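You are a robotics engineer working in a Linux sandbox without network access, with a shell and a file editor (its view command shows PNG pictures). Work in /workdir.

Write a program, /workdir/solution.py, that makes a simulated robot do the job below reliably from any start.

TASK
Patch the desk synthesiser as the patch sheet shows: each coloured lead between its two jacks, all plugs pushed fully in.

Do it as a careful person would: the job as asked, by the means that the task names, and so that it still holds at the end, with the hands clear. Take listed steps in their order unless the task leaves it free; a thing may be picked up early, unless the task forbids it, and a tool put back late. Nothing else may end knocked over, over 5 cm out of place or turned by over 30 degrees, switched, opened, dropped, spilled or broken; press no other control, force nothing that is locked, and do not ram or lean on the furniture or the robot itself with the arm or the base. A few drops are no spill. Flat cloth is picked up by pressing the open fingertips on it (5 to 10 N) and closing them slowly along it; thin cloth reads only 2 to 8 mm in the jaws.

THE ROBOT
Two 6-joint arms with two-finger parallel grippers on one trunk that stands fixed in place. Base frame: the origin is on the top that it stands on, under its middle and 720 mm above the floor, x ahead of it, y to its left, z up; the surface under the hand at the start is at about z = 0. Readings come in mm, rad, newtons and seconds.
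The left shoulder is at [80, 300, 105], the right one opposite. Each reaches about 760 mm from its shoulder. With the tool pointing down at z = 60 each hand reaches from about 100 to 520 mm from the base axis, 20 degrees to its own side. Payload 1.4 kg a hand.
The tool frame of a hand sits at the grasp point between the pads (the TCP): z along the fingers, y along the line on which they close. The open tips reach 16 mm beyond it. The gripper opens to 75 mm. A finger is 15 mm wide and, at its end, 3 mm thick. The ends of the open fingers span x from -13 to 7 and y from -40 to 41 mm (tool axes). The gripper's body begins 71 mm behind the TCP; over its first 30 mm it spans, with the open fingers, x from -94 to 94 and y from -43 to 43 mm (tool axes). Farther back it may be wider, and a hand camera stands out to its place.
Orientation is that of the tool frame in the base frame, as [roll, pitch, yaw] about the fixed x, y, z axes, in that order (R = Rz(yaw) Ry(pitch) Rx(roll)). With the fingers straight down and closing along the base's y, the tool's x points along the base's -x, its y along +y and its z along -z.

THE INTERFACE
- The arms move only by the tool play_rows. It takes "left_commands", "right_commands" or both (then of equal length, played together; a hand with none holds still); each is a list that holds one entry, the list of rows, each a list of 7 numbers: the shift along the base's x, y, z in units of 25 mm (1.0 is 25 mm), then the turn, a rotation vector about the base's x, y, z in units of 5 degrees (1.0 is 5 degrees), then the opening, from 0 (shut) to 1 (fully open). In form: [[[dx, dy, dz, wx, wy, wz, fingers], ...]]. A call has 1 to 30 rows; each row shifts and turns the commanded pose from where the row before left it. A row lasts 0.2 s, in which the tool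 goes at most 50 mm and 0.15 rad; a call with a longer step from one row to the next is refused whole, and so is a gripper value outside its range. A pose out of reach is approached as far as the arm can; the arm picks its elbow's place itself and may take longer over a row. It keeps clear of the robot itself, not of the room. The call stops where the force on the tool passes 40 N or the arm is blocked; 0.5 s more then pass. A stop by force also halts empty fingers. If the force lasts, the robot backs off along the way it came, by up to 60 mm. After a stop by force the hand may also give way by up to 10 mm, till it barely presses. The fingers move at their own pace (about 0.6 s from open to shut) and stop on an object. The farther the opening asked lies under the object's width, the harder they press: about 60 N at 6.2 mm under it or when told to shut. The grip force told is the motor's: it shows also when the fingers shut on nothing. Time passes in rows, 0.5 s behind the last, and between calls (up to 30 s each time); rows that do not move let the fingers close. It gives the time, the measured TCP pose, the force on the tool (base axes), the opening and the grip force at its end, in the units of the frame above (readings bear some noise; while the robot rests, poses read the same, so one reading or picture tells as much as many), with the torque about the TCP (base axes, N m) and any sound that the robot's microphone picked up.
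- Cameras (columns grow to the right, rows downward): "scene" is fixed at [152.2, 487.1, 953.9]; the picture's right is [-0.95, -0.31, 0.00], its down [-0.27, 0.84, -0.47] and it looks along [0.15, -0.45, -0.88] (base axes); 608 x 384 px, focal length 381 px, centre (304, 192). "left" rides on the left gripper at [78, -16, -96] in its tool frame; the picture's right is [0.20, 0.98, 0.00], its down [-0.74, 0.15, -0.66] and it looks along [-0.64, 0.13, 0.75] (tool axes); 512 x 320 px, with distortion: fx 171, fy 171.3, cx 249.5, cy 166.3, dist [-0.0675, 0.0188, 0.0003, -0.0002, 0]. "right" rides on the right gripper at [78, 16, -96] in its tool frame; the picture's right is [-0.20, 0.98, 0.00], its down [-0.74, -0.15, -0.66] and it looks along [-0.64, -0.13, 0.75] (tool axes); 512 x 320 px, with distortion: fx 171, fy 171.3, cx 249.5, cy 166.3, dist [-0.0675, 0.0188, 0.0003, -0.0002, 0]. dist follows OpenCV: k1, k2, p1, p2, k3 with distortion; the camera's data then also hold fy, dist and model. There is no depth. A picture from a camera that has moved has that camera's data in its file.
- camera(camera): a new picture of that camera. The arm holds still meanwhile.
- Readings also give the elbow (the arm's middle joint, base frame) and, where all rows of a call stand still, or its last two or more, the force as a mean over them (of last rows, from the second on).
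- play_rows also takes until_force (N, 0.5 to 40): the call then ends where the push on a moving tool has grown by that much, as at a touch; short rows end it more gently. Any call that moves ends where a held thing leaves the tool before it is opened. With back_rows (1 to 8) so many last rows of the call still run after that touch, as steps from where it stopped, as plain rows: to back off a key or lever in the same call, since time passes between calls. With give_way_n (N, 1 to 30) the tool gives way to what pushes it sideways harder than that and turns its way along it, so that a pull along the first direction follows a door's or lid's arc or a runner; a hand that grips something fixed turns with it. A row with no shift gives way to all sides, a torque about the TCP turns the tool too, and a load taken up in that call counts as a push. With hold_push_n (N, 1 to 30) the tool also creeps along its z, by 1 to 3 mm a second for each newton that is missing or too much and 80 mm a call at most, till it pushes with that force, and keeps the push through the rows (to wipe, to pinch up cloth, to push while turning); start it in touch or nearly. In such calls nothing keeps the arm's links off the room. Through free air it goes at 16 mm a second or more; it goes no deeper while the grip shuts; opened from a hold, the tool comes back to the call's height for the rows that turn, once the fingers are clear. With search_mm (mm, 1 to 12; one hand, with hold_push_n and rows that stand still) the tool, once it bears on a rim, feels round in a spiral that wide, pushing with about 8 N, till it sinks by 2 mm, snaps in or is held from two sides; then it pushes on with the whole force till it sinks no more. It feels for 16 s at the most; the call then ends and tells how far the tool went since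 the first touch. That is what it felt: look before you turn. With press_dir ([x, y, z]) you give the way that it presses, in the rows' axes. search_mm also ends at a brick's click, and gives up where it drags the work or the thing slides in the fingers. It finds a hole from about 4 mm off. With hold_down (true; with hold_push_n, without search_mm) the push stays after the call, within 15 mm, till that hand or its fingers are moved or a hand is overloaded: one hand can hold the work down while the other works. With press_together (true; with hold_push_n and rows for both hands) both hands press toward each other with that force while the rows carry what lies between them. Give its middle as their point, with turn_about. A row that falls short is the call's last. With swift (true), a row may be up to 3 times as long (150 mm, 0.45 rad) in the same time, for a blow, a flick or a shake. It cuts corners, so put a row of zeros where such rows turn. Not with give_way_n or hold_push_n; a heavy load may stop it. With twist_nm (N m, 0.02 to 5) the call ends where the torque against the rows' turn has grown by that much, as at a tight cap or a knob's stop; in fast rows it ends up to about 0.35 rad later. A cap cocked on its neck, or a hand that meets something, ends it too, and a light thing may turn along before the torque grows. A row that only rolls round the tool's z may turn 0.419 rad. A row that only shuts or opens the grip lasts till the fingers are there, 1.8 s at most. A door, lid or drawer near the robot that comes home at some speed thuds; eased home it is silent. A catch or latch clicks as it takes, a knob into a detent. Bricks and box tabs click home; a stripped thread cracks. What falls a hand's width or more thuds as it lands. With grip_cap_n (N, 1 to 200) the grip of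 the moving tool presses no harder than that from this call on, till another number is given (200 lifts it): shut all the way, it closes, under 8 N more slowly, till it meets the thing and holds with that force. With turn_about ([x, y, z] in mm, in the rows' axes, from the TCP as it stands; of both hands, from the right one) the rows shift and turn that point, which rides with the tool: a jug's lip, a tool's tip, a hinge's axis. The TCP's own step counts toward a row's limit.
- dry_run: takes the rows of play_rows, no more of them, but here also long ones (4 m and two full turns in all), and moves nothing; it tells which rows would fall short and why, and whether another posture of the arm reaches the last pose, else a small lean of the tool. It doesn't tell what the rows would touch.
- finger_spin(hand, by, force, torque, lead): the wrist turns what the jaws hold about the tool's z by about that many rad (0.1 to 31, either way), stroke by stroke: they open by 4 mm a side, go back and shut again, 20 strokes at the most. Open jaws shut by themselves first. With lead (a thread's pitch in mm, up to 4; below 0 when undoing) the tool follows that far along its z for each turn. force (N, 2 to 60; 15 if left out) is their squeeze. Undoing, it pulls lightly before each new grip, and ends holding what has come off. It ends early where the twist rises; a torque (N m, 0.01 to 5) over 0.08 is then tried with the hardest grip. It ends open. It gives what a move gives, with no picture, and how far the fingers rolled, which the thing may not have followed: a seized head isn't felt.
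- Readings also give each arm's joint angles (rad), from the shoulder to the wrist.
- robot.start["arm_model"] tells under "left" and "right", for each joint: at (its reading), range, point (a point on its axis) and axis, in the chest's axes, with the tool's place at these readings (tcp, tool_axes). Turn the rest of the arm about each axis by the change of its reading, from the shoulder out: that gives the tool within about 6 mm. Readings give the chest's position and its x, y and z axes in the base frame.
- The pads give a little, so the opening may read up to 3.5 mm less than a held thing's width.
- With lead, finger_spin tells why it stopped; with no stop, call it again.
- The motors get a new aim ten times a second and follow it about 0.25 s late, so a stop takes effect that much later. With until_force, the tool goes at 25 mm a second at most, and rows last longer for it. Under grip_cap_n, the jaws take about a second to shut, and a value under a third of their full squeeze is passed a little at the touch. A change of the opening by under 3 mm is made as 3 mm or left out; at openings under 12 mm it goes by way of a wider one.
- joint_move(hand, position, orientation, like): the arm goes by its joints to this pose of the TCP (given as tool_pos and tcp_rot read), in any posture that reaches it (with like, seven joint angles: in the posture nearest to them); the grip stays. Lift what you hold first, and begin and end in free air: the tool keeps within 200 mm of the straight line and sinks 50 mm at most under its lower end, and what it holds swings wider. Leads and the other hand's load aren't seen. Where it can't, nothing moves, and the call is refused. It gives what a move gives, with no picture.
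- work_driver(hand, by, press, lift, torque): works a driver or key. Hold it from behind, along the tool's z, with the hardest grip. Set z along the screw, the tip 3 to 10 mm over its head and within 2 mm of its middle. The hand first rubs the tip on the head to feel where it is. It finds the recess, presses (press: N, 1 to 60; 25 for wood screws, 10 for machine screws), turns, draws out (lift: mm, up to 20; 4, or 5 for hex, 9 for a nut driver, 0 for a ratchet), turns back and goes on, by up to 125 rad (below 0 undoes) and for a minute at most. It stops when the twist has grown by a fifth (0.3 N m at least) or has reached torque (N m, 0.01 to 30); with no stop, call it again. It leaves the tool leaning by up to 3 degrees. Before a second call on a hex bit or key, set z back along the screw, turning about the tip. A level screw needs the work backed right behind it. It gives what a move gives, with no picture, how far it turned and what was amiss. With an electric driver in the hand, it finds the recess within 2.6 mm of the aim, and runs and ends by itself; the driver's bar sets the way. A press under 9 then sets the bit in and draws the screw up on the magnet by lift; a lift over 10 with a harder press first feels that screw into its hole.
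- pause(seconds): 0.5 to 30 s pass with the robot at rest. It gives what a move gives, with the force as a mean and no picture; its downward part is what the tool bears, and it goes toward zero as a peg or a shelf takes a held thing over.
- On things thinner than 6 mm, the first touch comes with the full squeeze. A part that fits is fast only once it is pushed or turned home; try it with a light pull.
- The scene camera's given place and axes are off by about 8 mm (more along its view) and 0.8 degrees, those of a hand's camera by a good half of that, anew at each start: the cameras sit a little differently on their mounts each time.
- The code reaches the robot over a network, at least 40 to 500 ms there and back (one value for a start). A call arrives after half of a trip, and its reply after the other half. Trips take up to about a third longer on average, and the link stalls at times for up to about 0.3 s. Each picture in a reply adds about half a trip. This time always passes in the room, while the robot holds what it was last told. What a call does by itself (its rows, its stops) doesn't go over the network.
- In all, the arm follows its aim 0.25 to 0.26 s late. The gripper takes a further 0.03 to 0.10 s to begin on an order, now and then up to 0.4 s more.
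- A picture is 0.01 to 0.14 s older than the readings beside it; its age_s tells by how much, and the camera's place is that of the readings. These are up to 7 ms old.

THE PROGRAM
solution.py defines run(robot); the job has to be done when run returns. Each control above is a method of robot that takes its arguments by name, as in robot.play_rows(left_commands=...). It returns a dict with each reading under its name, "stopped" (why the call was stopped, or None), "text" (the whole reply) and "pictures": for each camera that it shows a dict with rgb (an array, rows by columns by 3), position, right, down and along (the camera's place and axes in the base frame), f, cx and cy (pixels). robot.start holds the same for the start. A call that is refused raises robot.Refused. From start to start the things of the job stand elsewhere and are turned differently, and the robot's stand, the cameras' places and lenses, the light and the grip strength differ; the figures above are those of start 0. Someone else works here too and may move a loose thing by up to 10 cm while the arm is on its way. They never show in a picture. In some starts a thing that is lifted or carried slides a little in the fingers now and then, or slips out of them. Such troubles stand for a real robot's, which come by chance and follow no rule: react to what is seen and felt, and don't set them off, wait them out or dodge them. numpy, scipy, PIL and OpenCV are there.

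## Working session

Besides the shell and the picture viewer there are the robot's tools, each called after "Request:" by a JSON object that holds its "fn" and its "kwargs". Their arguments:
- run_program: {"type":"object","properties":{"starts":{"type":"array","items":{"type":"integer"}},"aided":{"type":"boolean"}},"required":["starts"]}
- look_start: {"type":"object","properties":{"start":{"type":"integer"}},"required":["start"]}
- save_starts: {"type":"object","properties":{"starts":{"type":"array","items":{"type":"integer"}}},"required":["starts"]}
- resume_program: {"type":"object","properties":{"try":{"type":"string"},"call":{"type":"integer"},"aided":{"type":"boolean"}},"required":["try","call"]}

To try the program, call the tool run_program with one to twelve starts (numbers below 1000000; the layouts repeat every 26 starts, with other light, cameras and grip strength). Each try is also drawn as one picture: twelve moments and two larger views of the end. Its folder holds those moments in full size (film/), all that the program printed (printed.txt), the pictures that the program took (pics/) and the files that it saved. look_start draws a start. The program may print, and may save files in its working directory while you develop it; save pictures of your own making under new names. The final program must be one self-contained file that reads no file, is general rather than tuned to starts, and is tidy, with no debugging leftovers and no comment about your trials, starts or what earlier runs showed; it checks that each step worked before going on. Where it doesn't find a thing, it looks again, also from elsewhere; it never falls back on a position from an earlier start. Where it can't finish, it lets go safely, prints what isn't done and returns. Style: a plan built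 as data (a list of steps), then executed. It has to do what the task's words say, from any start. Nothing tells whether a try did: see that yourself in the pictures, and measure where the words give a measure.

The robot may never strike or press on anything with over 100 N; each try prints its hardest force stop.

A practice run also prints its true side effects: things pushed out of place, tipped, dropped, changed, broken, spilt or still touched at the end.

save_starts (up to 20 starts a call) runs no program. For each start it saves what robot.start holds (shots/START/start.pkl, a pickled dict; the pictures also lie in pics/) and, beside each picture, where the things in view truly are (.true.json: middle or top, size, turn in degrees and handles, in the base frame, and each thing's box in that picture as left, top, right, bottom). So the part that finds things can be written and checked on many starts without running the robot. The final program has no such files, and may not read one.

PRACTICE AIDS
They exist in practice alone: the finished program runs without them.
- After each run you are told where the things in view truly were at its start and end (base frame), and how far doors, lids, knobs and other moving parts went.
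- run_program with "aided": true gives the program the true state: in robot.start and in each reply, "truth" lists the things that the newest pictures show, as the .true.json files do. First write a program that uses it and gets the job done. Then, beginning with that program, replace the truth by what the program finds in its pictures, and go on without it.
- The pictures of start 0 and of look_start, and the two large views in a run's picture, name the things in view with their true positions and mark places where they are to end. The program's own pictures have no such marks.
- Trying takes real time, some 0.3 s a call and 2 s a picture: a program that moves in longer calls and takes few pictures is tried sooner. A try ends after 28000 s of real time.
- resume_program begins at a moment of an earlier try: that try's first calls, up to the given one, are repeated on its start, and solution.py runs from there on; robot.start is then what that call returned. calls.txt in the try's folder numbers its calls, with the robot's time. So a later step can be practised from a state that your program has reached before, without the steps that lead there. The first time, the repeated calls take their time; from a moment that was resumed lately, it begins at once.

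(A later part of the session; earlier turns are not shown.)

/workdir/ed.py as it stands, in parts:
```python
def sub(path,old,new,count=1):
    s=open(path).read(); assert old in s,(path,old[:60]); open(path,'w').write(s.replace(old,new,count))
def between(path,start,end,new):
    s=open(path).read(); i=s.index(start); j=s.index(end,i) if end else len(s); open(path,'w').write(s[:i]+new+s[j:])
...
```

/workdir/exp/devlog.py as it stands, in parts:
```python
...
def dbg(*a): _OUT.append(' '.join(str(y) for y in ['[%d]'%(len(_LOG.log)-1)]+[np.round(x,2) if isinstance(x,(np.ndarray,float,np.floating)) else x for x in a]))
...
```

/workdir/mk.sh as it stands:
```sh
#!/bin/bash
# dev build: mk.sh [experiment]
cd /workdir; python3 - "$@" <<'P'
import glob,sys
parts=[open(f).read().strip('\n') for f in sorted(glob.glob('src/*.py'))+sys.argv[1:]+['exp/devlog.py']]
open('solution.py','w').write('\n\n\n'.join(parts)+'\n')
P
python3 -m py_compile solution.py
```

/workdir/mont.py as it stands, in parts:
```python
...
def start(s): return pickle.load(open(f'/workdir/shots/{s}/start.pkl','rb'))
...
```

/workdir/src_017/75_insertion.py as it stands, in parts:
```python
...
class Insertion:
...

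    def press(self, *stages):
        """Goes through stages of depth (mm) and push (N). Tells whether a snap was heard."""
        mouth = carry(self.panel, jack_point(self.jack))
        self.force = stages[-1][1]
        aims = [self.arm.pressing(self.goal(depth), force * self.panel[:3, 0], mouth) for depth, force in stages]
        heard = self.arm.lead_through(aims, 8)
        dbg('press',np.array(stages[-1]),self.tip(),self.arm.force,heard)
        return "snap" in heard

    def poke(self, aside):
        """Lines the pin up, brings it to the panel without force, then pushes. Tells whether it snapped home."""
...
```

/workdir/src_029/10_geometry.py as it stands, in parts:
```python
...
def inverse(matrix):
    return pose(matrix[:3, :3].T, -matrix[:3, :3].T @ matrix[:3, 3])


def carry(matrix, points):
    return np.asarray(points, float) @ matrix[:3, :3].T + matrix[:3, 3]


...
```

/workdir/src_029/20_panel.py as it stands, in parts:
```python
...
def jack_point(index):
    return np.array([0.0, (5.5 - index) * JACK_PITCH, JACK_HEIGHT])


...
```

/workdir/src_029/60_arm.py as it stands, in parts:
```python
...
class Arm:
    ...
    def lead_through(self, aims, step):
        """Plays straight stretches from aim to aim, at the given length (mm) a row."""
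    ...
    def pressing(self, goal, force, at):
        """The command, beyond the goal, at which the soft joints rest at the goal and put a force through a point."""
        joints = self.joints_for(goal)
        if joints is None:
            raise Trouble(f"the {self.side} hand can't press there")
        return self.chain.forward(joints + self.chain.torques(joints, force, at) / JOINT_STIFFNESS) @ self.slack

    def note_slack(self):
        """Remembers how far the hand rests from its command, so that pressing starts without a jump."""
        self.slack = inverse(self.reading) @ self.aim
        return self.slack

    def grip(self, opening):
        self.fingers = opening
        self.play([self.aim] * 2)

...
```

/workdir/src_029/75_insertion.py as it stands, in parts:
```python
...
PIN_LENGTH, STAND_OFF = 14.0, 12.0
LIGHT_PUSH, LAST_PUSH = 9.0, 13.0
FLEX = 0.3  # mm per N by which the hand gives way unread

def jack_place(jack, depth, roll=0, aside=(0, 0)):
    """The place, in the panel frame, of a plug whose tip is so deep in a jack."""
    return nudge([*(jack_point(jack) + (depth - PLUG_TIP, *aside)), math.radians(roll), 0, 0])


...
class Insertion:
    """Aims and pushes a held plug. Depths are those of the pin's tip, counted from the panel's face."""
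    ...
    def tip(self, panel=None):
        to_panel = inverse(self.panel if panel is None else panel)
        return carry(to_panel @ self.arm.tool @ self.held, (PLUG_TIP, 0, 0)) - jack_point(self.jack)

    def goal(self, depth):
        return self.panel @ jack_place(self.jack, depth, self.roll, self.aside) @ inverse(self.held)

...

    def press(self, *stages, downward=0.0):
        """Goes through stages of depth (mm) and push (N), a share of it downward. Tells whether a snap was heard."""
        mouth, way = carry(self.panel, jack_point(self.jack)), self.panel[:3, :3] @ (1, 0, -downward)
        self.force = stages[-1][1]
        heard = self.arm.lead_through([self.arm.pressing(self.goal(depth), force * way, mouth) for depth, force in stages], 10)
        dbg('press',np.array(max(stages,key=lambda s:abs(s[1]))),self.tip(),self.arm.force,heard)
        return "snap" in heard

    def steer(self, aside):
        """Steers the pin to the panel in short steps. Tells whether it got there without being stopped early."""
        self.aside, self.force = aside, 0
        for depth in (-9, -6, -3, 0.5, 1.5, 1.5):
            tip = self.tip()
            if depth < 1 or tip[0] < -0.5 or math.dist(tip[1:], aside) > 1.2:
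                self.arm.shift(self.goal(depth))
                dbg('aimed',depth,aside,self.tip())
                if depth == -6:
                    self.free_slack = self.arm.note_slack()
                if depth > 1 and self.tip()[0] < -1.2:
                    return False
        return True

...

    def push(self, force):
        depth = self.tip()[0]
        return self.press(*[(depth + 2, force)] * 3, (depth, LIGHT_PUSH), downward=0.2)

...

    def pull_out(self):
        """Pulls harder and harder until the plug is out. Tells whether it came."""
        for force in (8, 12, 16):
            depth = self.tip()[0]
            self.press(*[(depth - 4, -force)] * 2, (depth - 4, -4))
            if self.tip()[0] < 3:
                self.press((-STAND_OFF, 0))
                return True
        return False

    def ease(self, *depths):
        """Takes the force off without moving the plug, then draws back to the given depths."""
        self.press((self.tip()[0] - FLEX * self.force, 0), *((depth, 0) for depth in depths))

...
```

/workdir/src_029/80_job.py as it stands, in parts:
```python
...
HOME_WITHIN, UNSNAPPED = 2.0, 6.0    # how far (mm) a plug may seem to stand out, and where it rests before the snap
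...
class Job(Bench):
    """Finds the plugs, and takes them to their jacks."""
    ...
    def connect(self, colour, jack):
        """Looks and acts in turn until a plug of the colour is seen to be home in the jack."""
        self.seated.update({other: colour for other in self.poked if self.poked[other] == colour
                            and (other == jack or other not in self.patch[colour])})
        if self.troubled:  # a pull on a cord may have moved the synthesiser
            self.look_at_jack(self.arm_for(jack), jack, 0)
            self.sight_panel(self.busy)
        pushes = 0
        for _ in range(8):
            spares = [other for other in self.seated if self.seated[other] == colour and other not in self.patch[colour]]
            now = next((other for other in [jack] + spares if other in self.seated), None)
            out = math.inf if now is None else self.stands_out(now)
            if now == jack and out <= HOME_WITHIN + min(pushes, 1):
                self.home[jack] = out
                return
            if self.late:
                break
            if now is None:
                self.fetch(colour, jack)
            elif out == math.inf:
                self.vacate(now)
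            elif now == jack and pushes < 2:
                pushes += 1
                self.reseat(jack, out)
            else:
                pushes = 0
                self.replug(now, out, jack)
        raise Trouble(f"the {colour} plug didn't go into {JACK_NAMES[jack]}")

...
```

```bash
cd /workdir; sed -n 1,135p src/40_plugs.py
```

```text
# ---------------------------------------------------------------- plugs in a picture
# Plug frame: origin in the middle of the plug, x toward the pin's tip.

HUES = {"red": (-30, 9), "orange": (9, 29), "yellow": (29, 80), "green": (88, 168), "blue": (180, 262)}
PLUG_RADIUS, PLUG_SHOULDER, PLUG_TIP = 6.0, 11.5, 25.5
CORD_RADIUS, CORD_STEP = 2.0, 10.0
GRIP_OPENING, CORD_OPENING = 28.0, 15.0  # of the fingers, when they come down about a plug or a cord
PLUG_PROFILE = ((-60, 2), (-25.5, 2), (-25, 2.5), (-13.5, 4), (-13, PLUG_RADIUS), (PLUG_SHOULDER, PLUG_RADIUS))
ALONG, ACROSS = np.meshgrid(np.arange(-42.0, 33), np.arange(-11.0, 12))
BODY = (ALONG[0] > -11) & (ALONG[0] < 9)
DISC = cv2.getStructuringElement(cv2.MORPH_ELLIPSE, (7, 7))

# clutter tells how much lead is in the fingers' way when they come down so far (mm) aside of the plug.
Plug = namedtuple("Plug", "colour place score clutter aside", defaults=(0, 0, 0))


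def hue_and_strength(rgb, white):
    """Hue (degrees), chroma and saturation, with the given colour taken as neutral."""
    balanced = (rgb * (white.mean() / white)).astype(np.float32)
    hue = (cv2.cvtColor(balanced, cv2.COLOR_RGB2HSV)[..., 0] + 60) % 360 - 60
    chroma = np.ptp(balanced, axis=-1)
    return hue, chroma, chroma / (balanced.max(-1) + 8)


def colour_maps(view):
    """For each lead's colour, how surely (0 to 1) each pixel has it. The desk near the camera counts as neutral."""
    rgb = blur(view.rgb.astype(np.float32), 0.6)
    near = rgb[:len(rgb) * 2 // 5].reshape(-1, 3) + 1
    plain = near[(np.ptp(near, axis=1) < 0.4 * near.max(1)) & (near.max(1) < 190)]
    white = np.median(plain[plain.sum(1) >= np.median(plain.sum(1))], 0) if len(plain) > 500 else np.ones(3)
    hue, chroma, strength = hue_and_strength(rgb, white)
    maps = {}
    for colour, (low, high) in HUES.items():
        faint, full = (0.33, 0.62) if high < 90 else (0.14, 0.4)
        inside = ramp(np.minimum(hue - low, high - hue), -2.5, 2.5)
        share = chroma / (cv2.dilate(chroma * inside, DISC) + 1)
        maps[colour] = inside * np.minimum(ramp(strength, faint, full), ramp(share, 0.2, 0.62))
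    return maps


@lru_cache(None)
def plug_outline(slant, pixel):
    """The plug's silhouette on the plane through its axis, and each cell's weight.

    slant is the cotangent of the angle between the axis and the line of sight, pixel a pixel's size (mm).
    """
    stations = np.arange(-60, PLUG_SHOULDER + 0.1, 0.5)
    radii = np.interp(stations, *np.transpose(PLUG_PROFILE))
    stretch = math.hypot(1, slant)
    along = (ALONG[..., None] - stations) / (radii * slant + 0.3)
    across = ACROSS[..., None] / (radii + 0.3)
    reach = np.hypot(along, across) + 1e-6
    slope = np.hypot(along * stretch / (radii * slant + 0.3), across / (radii + 0.3)) / reach + 1e-6
    gap = ((reach - 1) / slope).min(-1)
    weight = (gap < 3 + pixel) * np.clip((ALONG + 36 + 3 * slant) / 14, 0, 1)
    return 1 / (1 + np.exp(np.clip(gap / (0.35 * pixel), -30, 30))), weight


def likeness(model, seen, weight):
    """The weighted correlation of two pictures."""
    weight = (weight / weight.sum()).ravel()
    model, seen = model.ravel() - weight @ model.ravel(), seen.ravel() - weight @ seen.ravel()
    return weight @ (model * seen) / math.sqrt(weight @ model ** 2 * (weight @ seen ** 2 + 0.01))


def plug_match(view, image, hidden, place, rear_only):
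    """How well (up to 1) a colour's map shows a plug's outline at a place in the camera's frame.

    A side on which the lead's other plug touches it is left out, and so is the front of a plug between the fingers.
    The second figure also asks that the body is thicker than a cord and that the lead ends there.
    """
    centre, axis = place[:3, 3], place[:3, 0]
    sight = unit(centre)
    side = np.cross(axis, sight)
    sine = max(np.linalg.norm(side), 0.3)
    pixel = np.linalg.norm(centre) * sight[2] ** 1.3 / view.focal[0] if sight[2] > 0.2 else 3
    model, weight = plug_outline(round(20 * math.sqrt(1 - sine ** 2) / sine) / 20, max(round(4 * pixel), 2) / 4)
    points = centre + ALONG[..., None] * axis + ACROSS[..., None] * unit(side)
    seen, shown = view.sample(image, points)
    seen = seen * shown
    covered = view.sample(hidden, points)[0]
    weight = weight * (1 - 0.7 * covered)
    if rear_only:
        return (likeness(model, seen, weight * (1 - ramp(ALONG, -10, -2))),) * 2
    match = likeness(model, seen, weight)
    for way in (1, -1):
        out = way * ACROSS[:, 0]
        twin = seen[out > 7][:, BODY].mean() - seen[out > 3][:, ALONG[0] < -28].mean(1).min()
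        if twin > 0.5:
            match = max(match, likeness(model, seen, weight * (out < PLUG_RADIUS)[:, None]) - 0.24 + 0.2 * twin)
    body = (seen + covered * model)[2:-2, BODY].sum(0).mean()
    beyond = seen[3:-3, ALONG[0] > PLUG_SHOULDER].sum(0).min()
    return match, match - 0.3 * beyond / max(body, 5) - 0.04 * max(10 - body, 0)


def lying(x, y, heading):
    """The place of a plug that lies on the desk."""
    angle = math.radians(heading)
    return pose([[math.cos(angle), -math.sin(angle), 0], [math.sin(angle), math.cos(angle), 0], [0, 0, 1]],
                (x, y, PLUG_RADIUS))


def patch_of(along, across, up):
    """A level grid of points."""
    return np.stack(np.broadcast_arrays(np.asarray(along, float)[:, None], across, up), -1)


PLUG_ROOM = patch_of(range(-30, 30, 2), range(-22, 23, 2), -4)  # the part of the desk that a plug and the fingers need


def climb(score, start, steps):
    """The values near the start that give the highest score."""
    start, steps = np.array(start, float), np.array(steps, float)
    best = minimize(lambda scaled: -score(start + scaled * steps), np.zeros(len(start)), method="Nelder-Mead",
                    options={"initial_simplex": np.vstack([np.zeros(len(start)), np.eye(len(start))]) - 0.25,
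                             "xatol": 0.08, "fatol": 1e-3, "maxfev": 120})
    return start + best.x * steps


def overlap(plug, other):
    """Whether two findings can't both be plugs."""
    ahead, aside, _ = carry(inverse(other.place), plug.place[:3, 3])
    return abs(ahead) < 20 and abs(aside) < 8


class PlugPicture:
    """A picture, sorted by the leads' colours. Places are given in the base frame."""

    def __init__(self, sighting):
        self.view, self.eye, self.to_camera = sighting.view, sighting.camera[:3, 3], inverse(sighting.camera)
        self.maps = colour_maps(self.view)
        self.coloured = np.minimum(sum(self.maps.values()), 1)
        self.others = {colour: np.maximum(self.coloured - image, 0) for colour, image in self.maps.items()}

    def sample(self, image, points, unseen=0.0):
```

```bash
cd /workdir; grep -n "HOME_WITHIN\|pushes\|self.firm\|self.home" src/*.py; grep -n "JOINT_STIFFNESS" src/*.py; cat ed.py; cat mkfinal.py; sed -n '/    def insert(/,/    def vacate/p' src/80_job.py; sed -n '/^class Job/,/def /p' src/80_job.py; sed -n '/^class Job/,+22p' src/80_job.py
```

```text
src/75_insertion.py:25:    """Aims and pushes a held plug. Depths are those of the pin's tip, counted from the panel's face."""
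src/80_job.py:15:HOME_WITHIN, UNSNAPPED = 2.0, 6.0    # how far (mm) a plug may seem to stand out, and where it rests before the snap
src/80_job.py:86:        self.firm = set()   # jacks whose plug snapped, or went no farther
src/80_job.py:87:        self.home = {}      # jack: how far its plug seemed to stand out when it was found to be fully in
src/80_job.py:507:        """Takes the held plug to its jack and pushes it in. Tells whether it got in."""
src/80_job.py:531:                self.firm.add(jack)
src/80_job.py:540:        self.firm.discard(jack)
src/80_job.py:541:        self.home.pop(jack, None)
src/80_job.py:567:        insertion.push_home(*(15, 18, 21, 24)[:1 if jack in self.firm and out < UNSNAPPED - 1.5 else 4])
src/80_job.py:568:        self.firm.add(jack)
src/80_job.py:631:        return math.inf if verdicts.count(math.inf) > 1 else 0 if jack in self.firm else UNSNAPPED
src/80_job.py:636:            jacks = [jack for jack in range(first, first + 3) if jack in self.home]
src/80_job.py:641:                    allowed = max(HOME_WITHIN, self.home[jack] + 0.7)
src/80_job.py:643:                        del self.home[jack]
src/80_job.py:675:        pushes = 0
src/80_job.py:680:            if now == jack and out <= HOME_WITHIN + min(pushes, 1):
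src/80_job.py:681:                self.home[jack] = out
src/80_job.py:689:            elif now == jack and pushes < 2:
src/80_job.py:690:                pushes += 1
src/80_job.py:693:                pushes = 0
src/80_job.py:720:        return [(colour, jack) for colour, jack in order if jack not in self.home]
src/50_chain.py:3:JOINT_STIFFNESS = np.array([80e3, 80e3, 80e3, 10e3, 10e3, 10e3])  # N mm per rad
src/60_arm.py:155:        return self.chain.forward(joints + self.chain.torques(joints, force, at) / JOINT_STIFFNESS) @ self.slack
def sub(path,old,new,count=1):
    s=open(path).read(); assert old in s,(path,old[:60]); open(path,'w').write(s.replace(old,new,count))
def between(path,start,end,new):
    s=open(path).read(); i=s.index(start); j=s.index(end,i) if end else len(s); open(path,'w').write(s[:i]+new+s[j:])
B,I,J,P,A,R='src/70_bench.py','src/75_insertion.py','src/80_job.py','src/40_plugs.py','src/60_arm.py','src/90_run.py'
import glob,re,ast,builtins
parts=[open(f).read().strip('\n') for f in sorted(glob.glob('src/*.py'))]
lines=[l for l in ('\n\n\n'.join(parts)+'\n').split('\n') if not re.search(r'(^|[\s:])(dbg|note)\(',l)]
s='\n'.join(lines); open('solution.py','w').write(s)
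tree=ast.parse(s)
for fn in ast.walk(tree):
    if isinstance(fn,ast.FunctionDef):
        st={n.id for n in ast.walk(fn) if isinstance(n,ast.Name) and isinstance(n.ctx,ast.Store)}|{a.arg for a in fn.args.args}
        ld={n.id for n in ast.walk(fn) if isinstance(n,ast.Name) and isinstance(n.ctx,ast.Load)}
        if st-ld-{'_','self'}: print('unused local',fn.name,st-ld-{'_','self'})
loads={n.id for n in ast.walk(tree) if isinstance(n,ast.Name) and isinstance(n.ctx,ast.Load)}
attrs={n.attr for n in ast.walk(tree) if isinstance(n,ast.Attribute) and isinstance(n.ctx,ast.Load)}
defs={n.name for n in ast.walk(tree) if isinstance(n,(ast.FunctionDef,ast.ClassDef))}
stores={n.id for n in ast.walk(tree) if isinstance(n,ast.Name) and isinstance(n.ctx,ast.Store)}|{a.arg for n in ast.walk(tree) if isinstance(n,ast.arguments) for a in n.args+n.kwonlyargs+[x for x in (n.vararg,n.kwarg) if x]}|{n.name for n in ast.walk(tree) if isinstance(n,ast.ExceptHandler)}
imps={(a.asname or a.name) for n in ast.walk(tree) if isinstance(n,(ast.Import,ast.ImportFrom)) for a in n.names}
print('unused defs',defs-loads-attrs-{'__init__','run'}); print('unused names',(stores|imps)-loads-{'_',None})
print('unused attrs',{n.attr for n in ast.walk(tree) if isinstance(n,ast.Attribute) and isinstance(n.ctx,ast.Store)}-attrs)
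print('undefined',loads-defs-stores-imps-set(dir(builtins)))
print(len(lines),'lines; long:',[(i+1,len(l)) for i,l in enumerate(lines) if len(l)>130])
    def insert(self, arm, colour, held, jack):
        """Takes the held plug to its jack and pushes it in. Tells whether it got in."""
        lean = min(INSERTING_LEANS, key=lambda lean: np.linalg.norm(usual_hold(lean)[:3, 0] - held[:3, 0]))
        roll = self.jack_roll(arm, jack, lean)
        if roll is None:
            return False
        insertion = Insertion(arm, held, jack, roll, self.panel)
        self.carry_to(arm, colour, insertion.goal(-STAND_OFF))
        _, insertion.panel = self.sight_panel(arm)
        above = at_height(insertion.goal(-STAND_OFF), CARRY_HEIGHT)
        arm.travel(*[above] * (apart(above, arm.tool) > 15), insertion.goal(-STAND_OFF), step=15)
        sighting, insertion.panel = self.sight_panel(arm)
        insertion.held = self.check_hold(arm, colour, held, PlugPicture(sighting))
        while insertion.held is not None and arm.holds_plug and len(insertion.misses) < POKES:
            self.poked[jack] = self.seated[jack] = colour
            snapped = insertion.steer(likeliest_hole(insertion.misses)) and insertion.poke()
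            if not snapped:
                _, panel = self.sight_panel(arm)
                dbg('stuck',insertion.tip(panel),insertion.force)
                if insertion.tip(panel)[0] < 5:
                    insertion.back_off(panel)
                    del self.seated[jack]
                    _, insertion.panel = self.sight_panel(arm)
                    continue
            if insertion.push_home(18, 21, snapped=snapped):
                self.firm.add(jack)
            self.release(insertion)
            return True
        if not arm.holds_plug:
            raise Trouble(f"the {colour} plug slipped out of the fingers")
        return False

    def vacate(self, jack):
class Job(Bench):
    """Finds the plugs, and takes them to their jacks."""

    def __init__(self, robot):
class Job(Bench):
    """Finds the plugs, and takes them to their jacks."""

    def __init__(self, robot):
        super().__init__(robot)
        self.loose = []     # the plugs seen on the desk
        self.tried = []     # places and grasps of earlier picks
        self.poked = {}     # jack: the colour that was last aimed at it
        self.firm = set()   # jacks whose plug snapped, or went no farther
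        self.home = {}      # jack: how far its plug seemed to stand out when it was found to be fully in
        self.drags = Counter()
        self.troubled = False

    @property
    def late(self):
        return max(arm.clock for arm in self.arms) > TIME_LIMIT

    # Finding plugs.

    def viewpoints(self):
        """Poses that show the desk: round the synthesiser, and last toward the other arm's foot."""
        spots = ((-10, 320, 0), (110, 330, 0), (-80, 130, 0), (-90, 300, 35), (-170, 130, 0), (20, 360, 40), (-150, 220, -40))
        for arm in self.arms:
```

```bash
cd /workdir; python3 - <<'P'
from ed import *
sub(I,"LIGHT_PUSH, LAST_PUSH = 9.0, 13.0\n","LIGHT_PUSH, LAST_PUSH, ROCKING = 9.0, 13.0, 4.0\n")
between(I,"    def press(self","    def steer(",'''    def press(self, *stages):
        """Goes through stages of depth (mm), push and maybe forces to the left and up (N). Tells whether it snapped."""
        mouth, axes = carry(self.panel, jack_point(self.jack)), self.panel[:3, :3]
        self.force = stages[-1][1]
        heard = self.arm.lead_through([self.arm.pressing(self.goal(depth), axes[:, :len(force)] @ force, mouth)
                                       for depth, *force in stages], 10)
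        dbg('press',np.array(max(stages,key=lambda s:abs(s[1]))[:2]),self.tip(),self.arm.force,heard)
        return "snap" in heard

''')
between(I,"    def push(self, force):","    def pull_out(",'''    def push(self, force, rocking=0.0, rows=3):
        """Pushes on, with a share downward. A sideways force that goes round frees a plug that is canted in its jack."""
        depth = self.tip()[0]
        stages = [(depth + 2, force, rocking * math.sin(row), rocking * math.cos(row) - 0.2 * force) for row in range(rows)]
        return self.press(*stages, (depth, LIGHT_PUSH, 0, -0.2 * LIGHT_PUSH))

    def push_home(self, *forces, snapped=False):
        """Pushes harder and harder until the plug snaps or the synthesiser gives way, then rocks it on to the stop."""
        for force in forces:
            if not snapped and self.tip()[0] < PIN_LENGTH + FLEX * LIGHT_PUSH + 6:
                snapped = self.push(force)
        return self.push(LAST_PUSH, ROCKING, rows=13) or snapped

''')
sub(J,"HOME_WITHIN, UNSNAPPED = 2.0, 6.0    # how far (mm) a plug may seem to stand out, and where it rests before the snap\n",
"HOME_WITHIN = (1.3, 2.0, 3.0)        # how far (mm) a plug may seem to stand out: at first and after each further push\nUNSNAPPED = 6.0                      # how far it stands out where it rests before the snap\n")
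sub(J,"        self.drags = Counter()\n","        self.drags, self.pushes = Counter(), Counter()\n")
sub(J,"allowed = max(HOME_WITHIN, self.home[jack] + 0.7)","allowed = max(HOME_WITHIN[0], self.home[jack] + 0.5)")
sub(J,"        pushes = 0\n        for _ in range(8):","        for _ in range(8):")
sub(J,"""out <= HOME_WITHIN + min(pushes, 1):
                self.home[jack] = out
""","""out <= HOME_WITHIN[self.pushes[jack]]:
                self.home[jack], self.pushes[jack] = out, 0
""")
sub(J,"""now == jack and pushes < 2:
                pushes += 1""","""now == jack and self.pushes[jack] < 2:
                self.pushes[jack] += 1""")
sub(J,"""                pushes = 0
                self.replug""","""                self.pushes[jack] = 0
                self.replug""")
sub(J,"        self.home.pop(jack, None)\n","        self.home.pop(jack, None)\n        self.pushes[jack] = 0\n")
P
cat > exp/variant.py <<'P'
_SEED=[0]
_init=Job.__init__
def _i(self,robot):
    _init(self,robot); _SEED[0]=int(robot.start['pictures']['scene']['rgb'].sum())
Job.__init__=_i
_ph=Insertion.push_home
def _push_home(self,*forces,snapped=False):
    if forces[0]!=18: return _ph(self,*forces,snapped=snapped)
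    v=(self.jack+_SEED[0])%2; dbg('variant','AB'[v],self.jack)
    if v==0: return _ph(self,*forces,snapped=snapped)
    for force in forces:
        if not snapped and self.tip()[0] < PIN_LENGTH + FLEX * LIGHT_PUSH + 6:
            snapped = self.push(force)
    if snapped:
        self.ease(); self.arm.grip(16); self.arm.note_slack(); self.arm.grip(0)
        self.held=inverse(self.arm.tool)@self.panel@jack_place(self.jack,PIN_LENGTH,self.roll,self.aside)
        self.push(15)
    return snapped
Insertion.push_home=_push_home
P
./mk.sh exp/variant.py; diff -r src src_029
```

```text
diff -r src/75_insertion.py src_029/75_insertion.py
4c4
< LIGHT_PUSH, LAST_PUSH, ROCKING = 9.0, 13.0, 4.0
---
> LIGHT_PUSH, LAST_PUSH = 9.0, 13.0
44,46c44,46
<     def press(self, *stages):
<         """Goes through stages of depth (mm), push and maybe forces to the left and up (N). Tells whether it snapped."""
<         mouth, axes = carry(self.panel, jack_point(self.jack)), self.panel[:3, :3]
---
>     def press(self, *stages, downward=0.0):
>         """Goes through stages of depth (mm) and push (N), a share of it downward. Tells whether a snap was heard."""
>         mouth, way = carry(self.panel, jack_point(self.jack)), self.panel[:3, :3] @ (1, 0, -downward)
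48,50c48,49
<         heard = self.arm.lead_through([self.arm.pressing(self.goal(depth), axes[:, :len(force)] @ force, mouth)
<                                        for depth, *force in stages], 10)
<         dbg('press',np.array(max(stages,key=lambda s:abs(s[1]))[:2]),self.tip(),self.arm.force,heard)
---
>         heard = self.arm.lead_through([self.arm.pressing(self.goal(depth), force * way, mouth) for depth, force in stages], 10)
>         dbg('press',np.array(max(stages,key=lambda s:abs(s[1]))),self.tip(),self.arm.force,heard)
72,73c71
<     def push(self, force, rocking=0.0, rows=3):
<         """Pushes on, with a share downward. A sideways force that goes round frees a plug that is canted in its jack."""
---
>     def push(self, force):
75,76c73
<         stages = [(depth + 2, force, rocking * math.sin(row), rocking * math.cos(row) - 0.2 * force) for row in range(rows)]
<         return self.press(*stages, (depth, LIGHT_PUSH, 0, -0.2 * LIGHT_PUSH))
---
>         return self.press(*[(depth + 2, force)] * 3, (depth, LIGHT_PUSH), downward=0.2)
79c76
<         """Pushes harder and harder until the plug snaps or the synthesiser gives way, then rocks it on to the stop."""
---
>         """Pushes harder and harder until the plug snaps or the synthesiser gives way; after a snap, on to the stop."""
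83c80,82
<         return self.push(LAST_PUSH, ROCKING, rows=13) or snapped
---
>         if snapped:
>             self.push(LAST_PUSH)
>         return snapped
diff -r src/80_job.py src_029/80_job.py
15,16c15
< HOME_WITHIN = (1.3, 2.0, 3.0)        # how far (mm) a plug may seem to stand out: at first and after each further push
< UNSNAPPED = 6.0                      # how far it stands out where it rests before the snap
---
> HOME_WITHIN, UNSNAPPED = 2.0, 6.0    # how far (mm) a plug may seem to stand out, and where it rests before the snap
89c88
<         self.drags, self.pushes = Counter(), Counter()
---
>         self.drags = Counter()
543d541
<         self.pushes[jack] = 0
643c641
<                     allowed = max(HOME_WITHIN[0], self.home[jack] + 0.5)
---
>                     allowed = max(HOME_WITHIN, self.home[jack] + 0.7)
676a675
>         pushes = 0
681,682c680,681
<             if now == jack and out <= HOME_WITHIN[self.pushes[jack]]:
<                 self.home[jack], self.pushes[jack] = out, 0
---
>             if now == jack and out <= HOME_WITHIN + min(pushes, 1):
>                 self.home[jack] = out
690,691c689,690
<             elif now == jack and self.pushes[jack] < 2:
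<                 self.pushes[jack] += 1
---
>             elif now == jack and pushes < 2:
>                 pushes += 1
694c693
<                 self.pushes[jack] = 0
---
>                 pushes = 0
```

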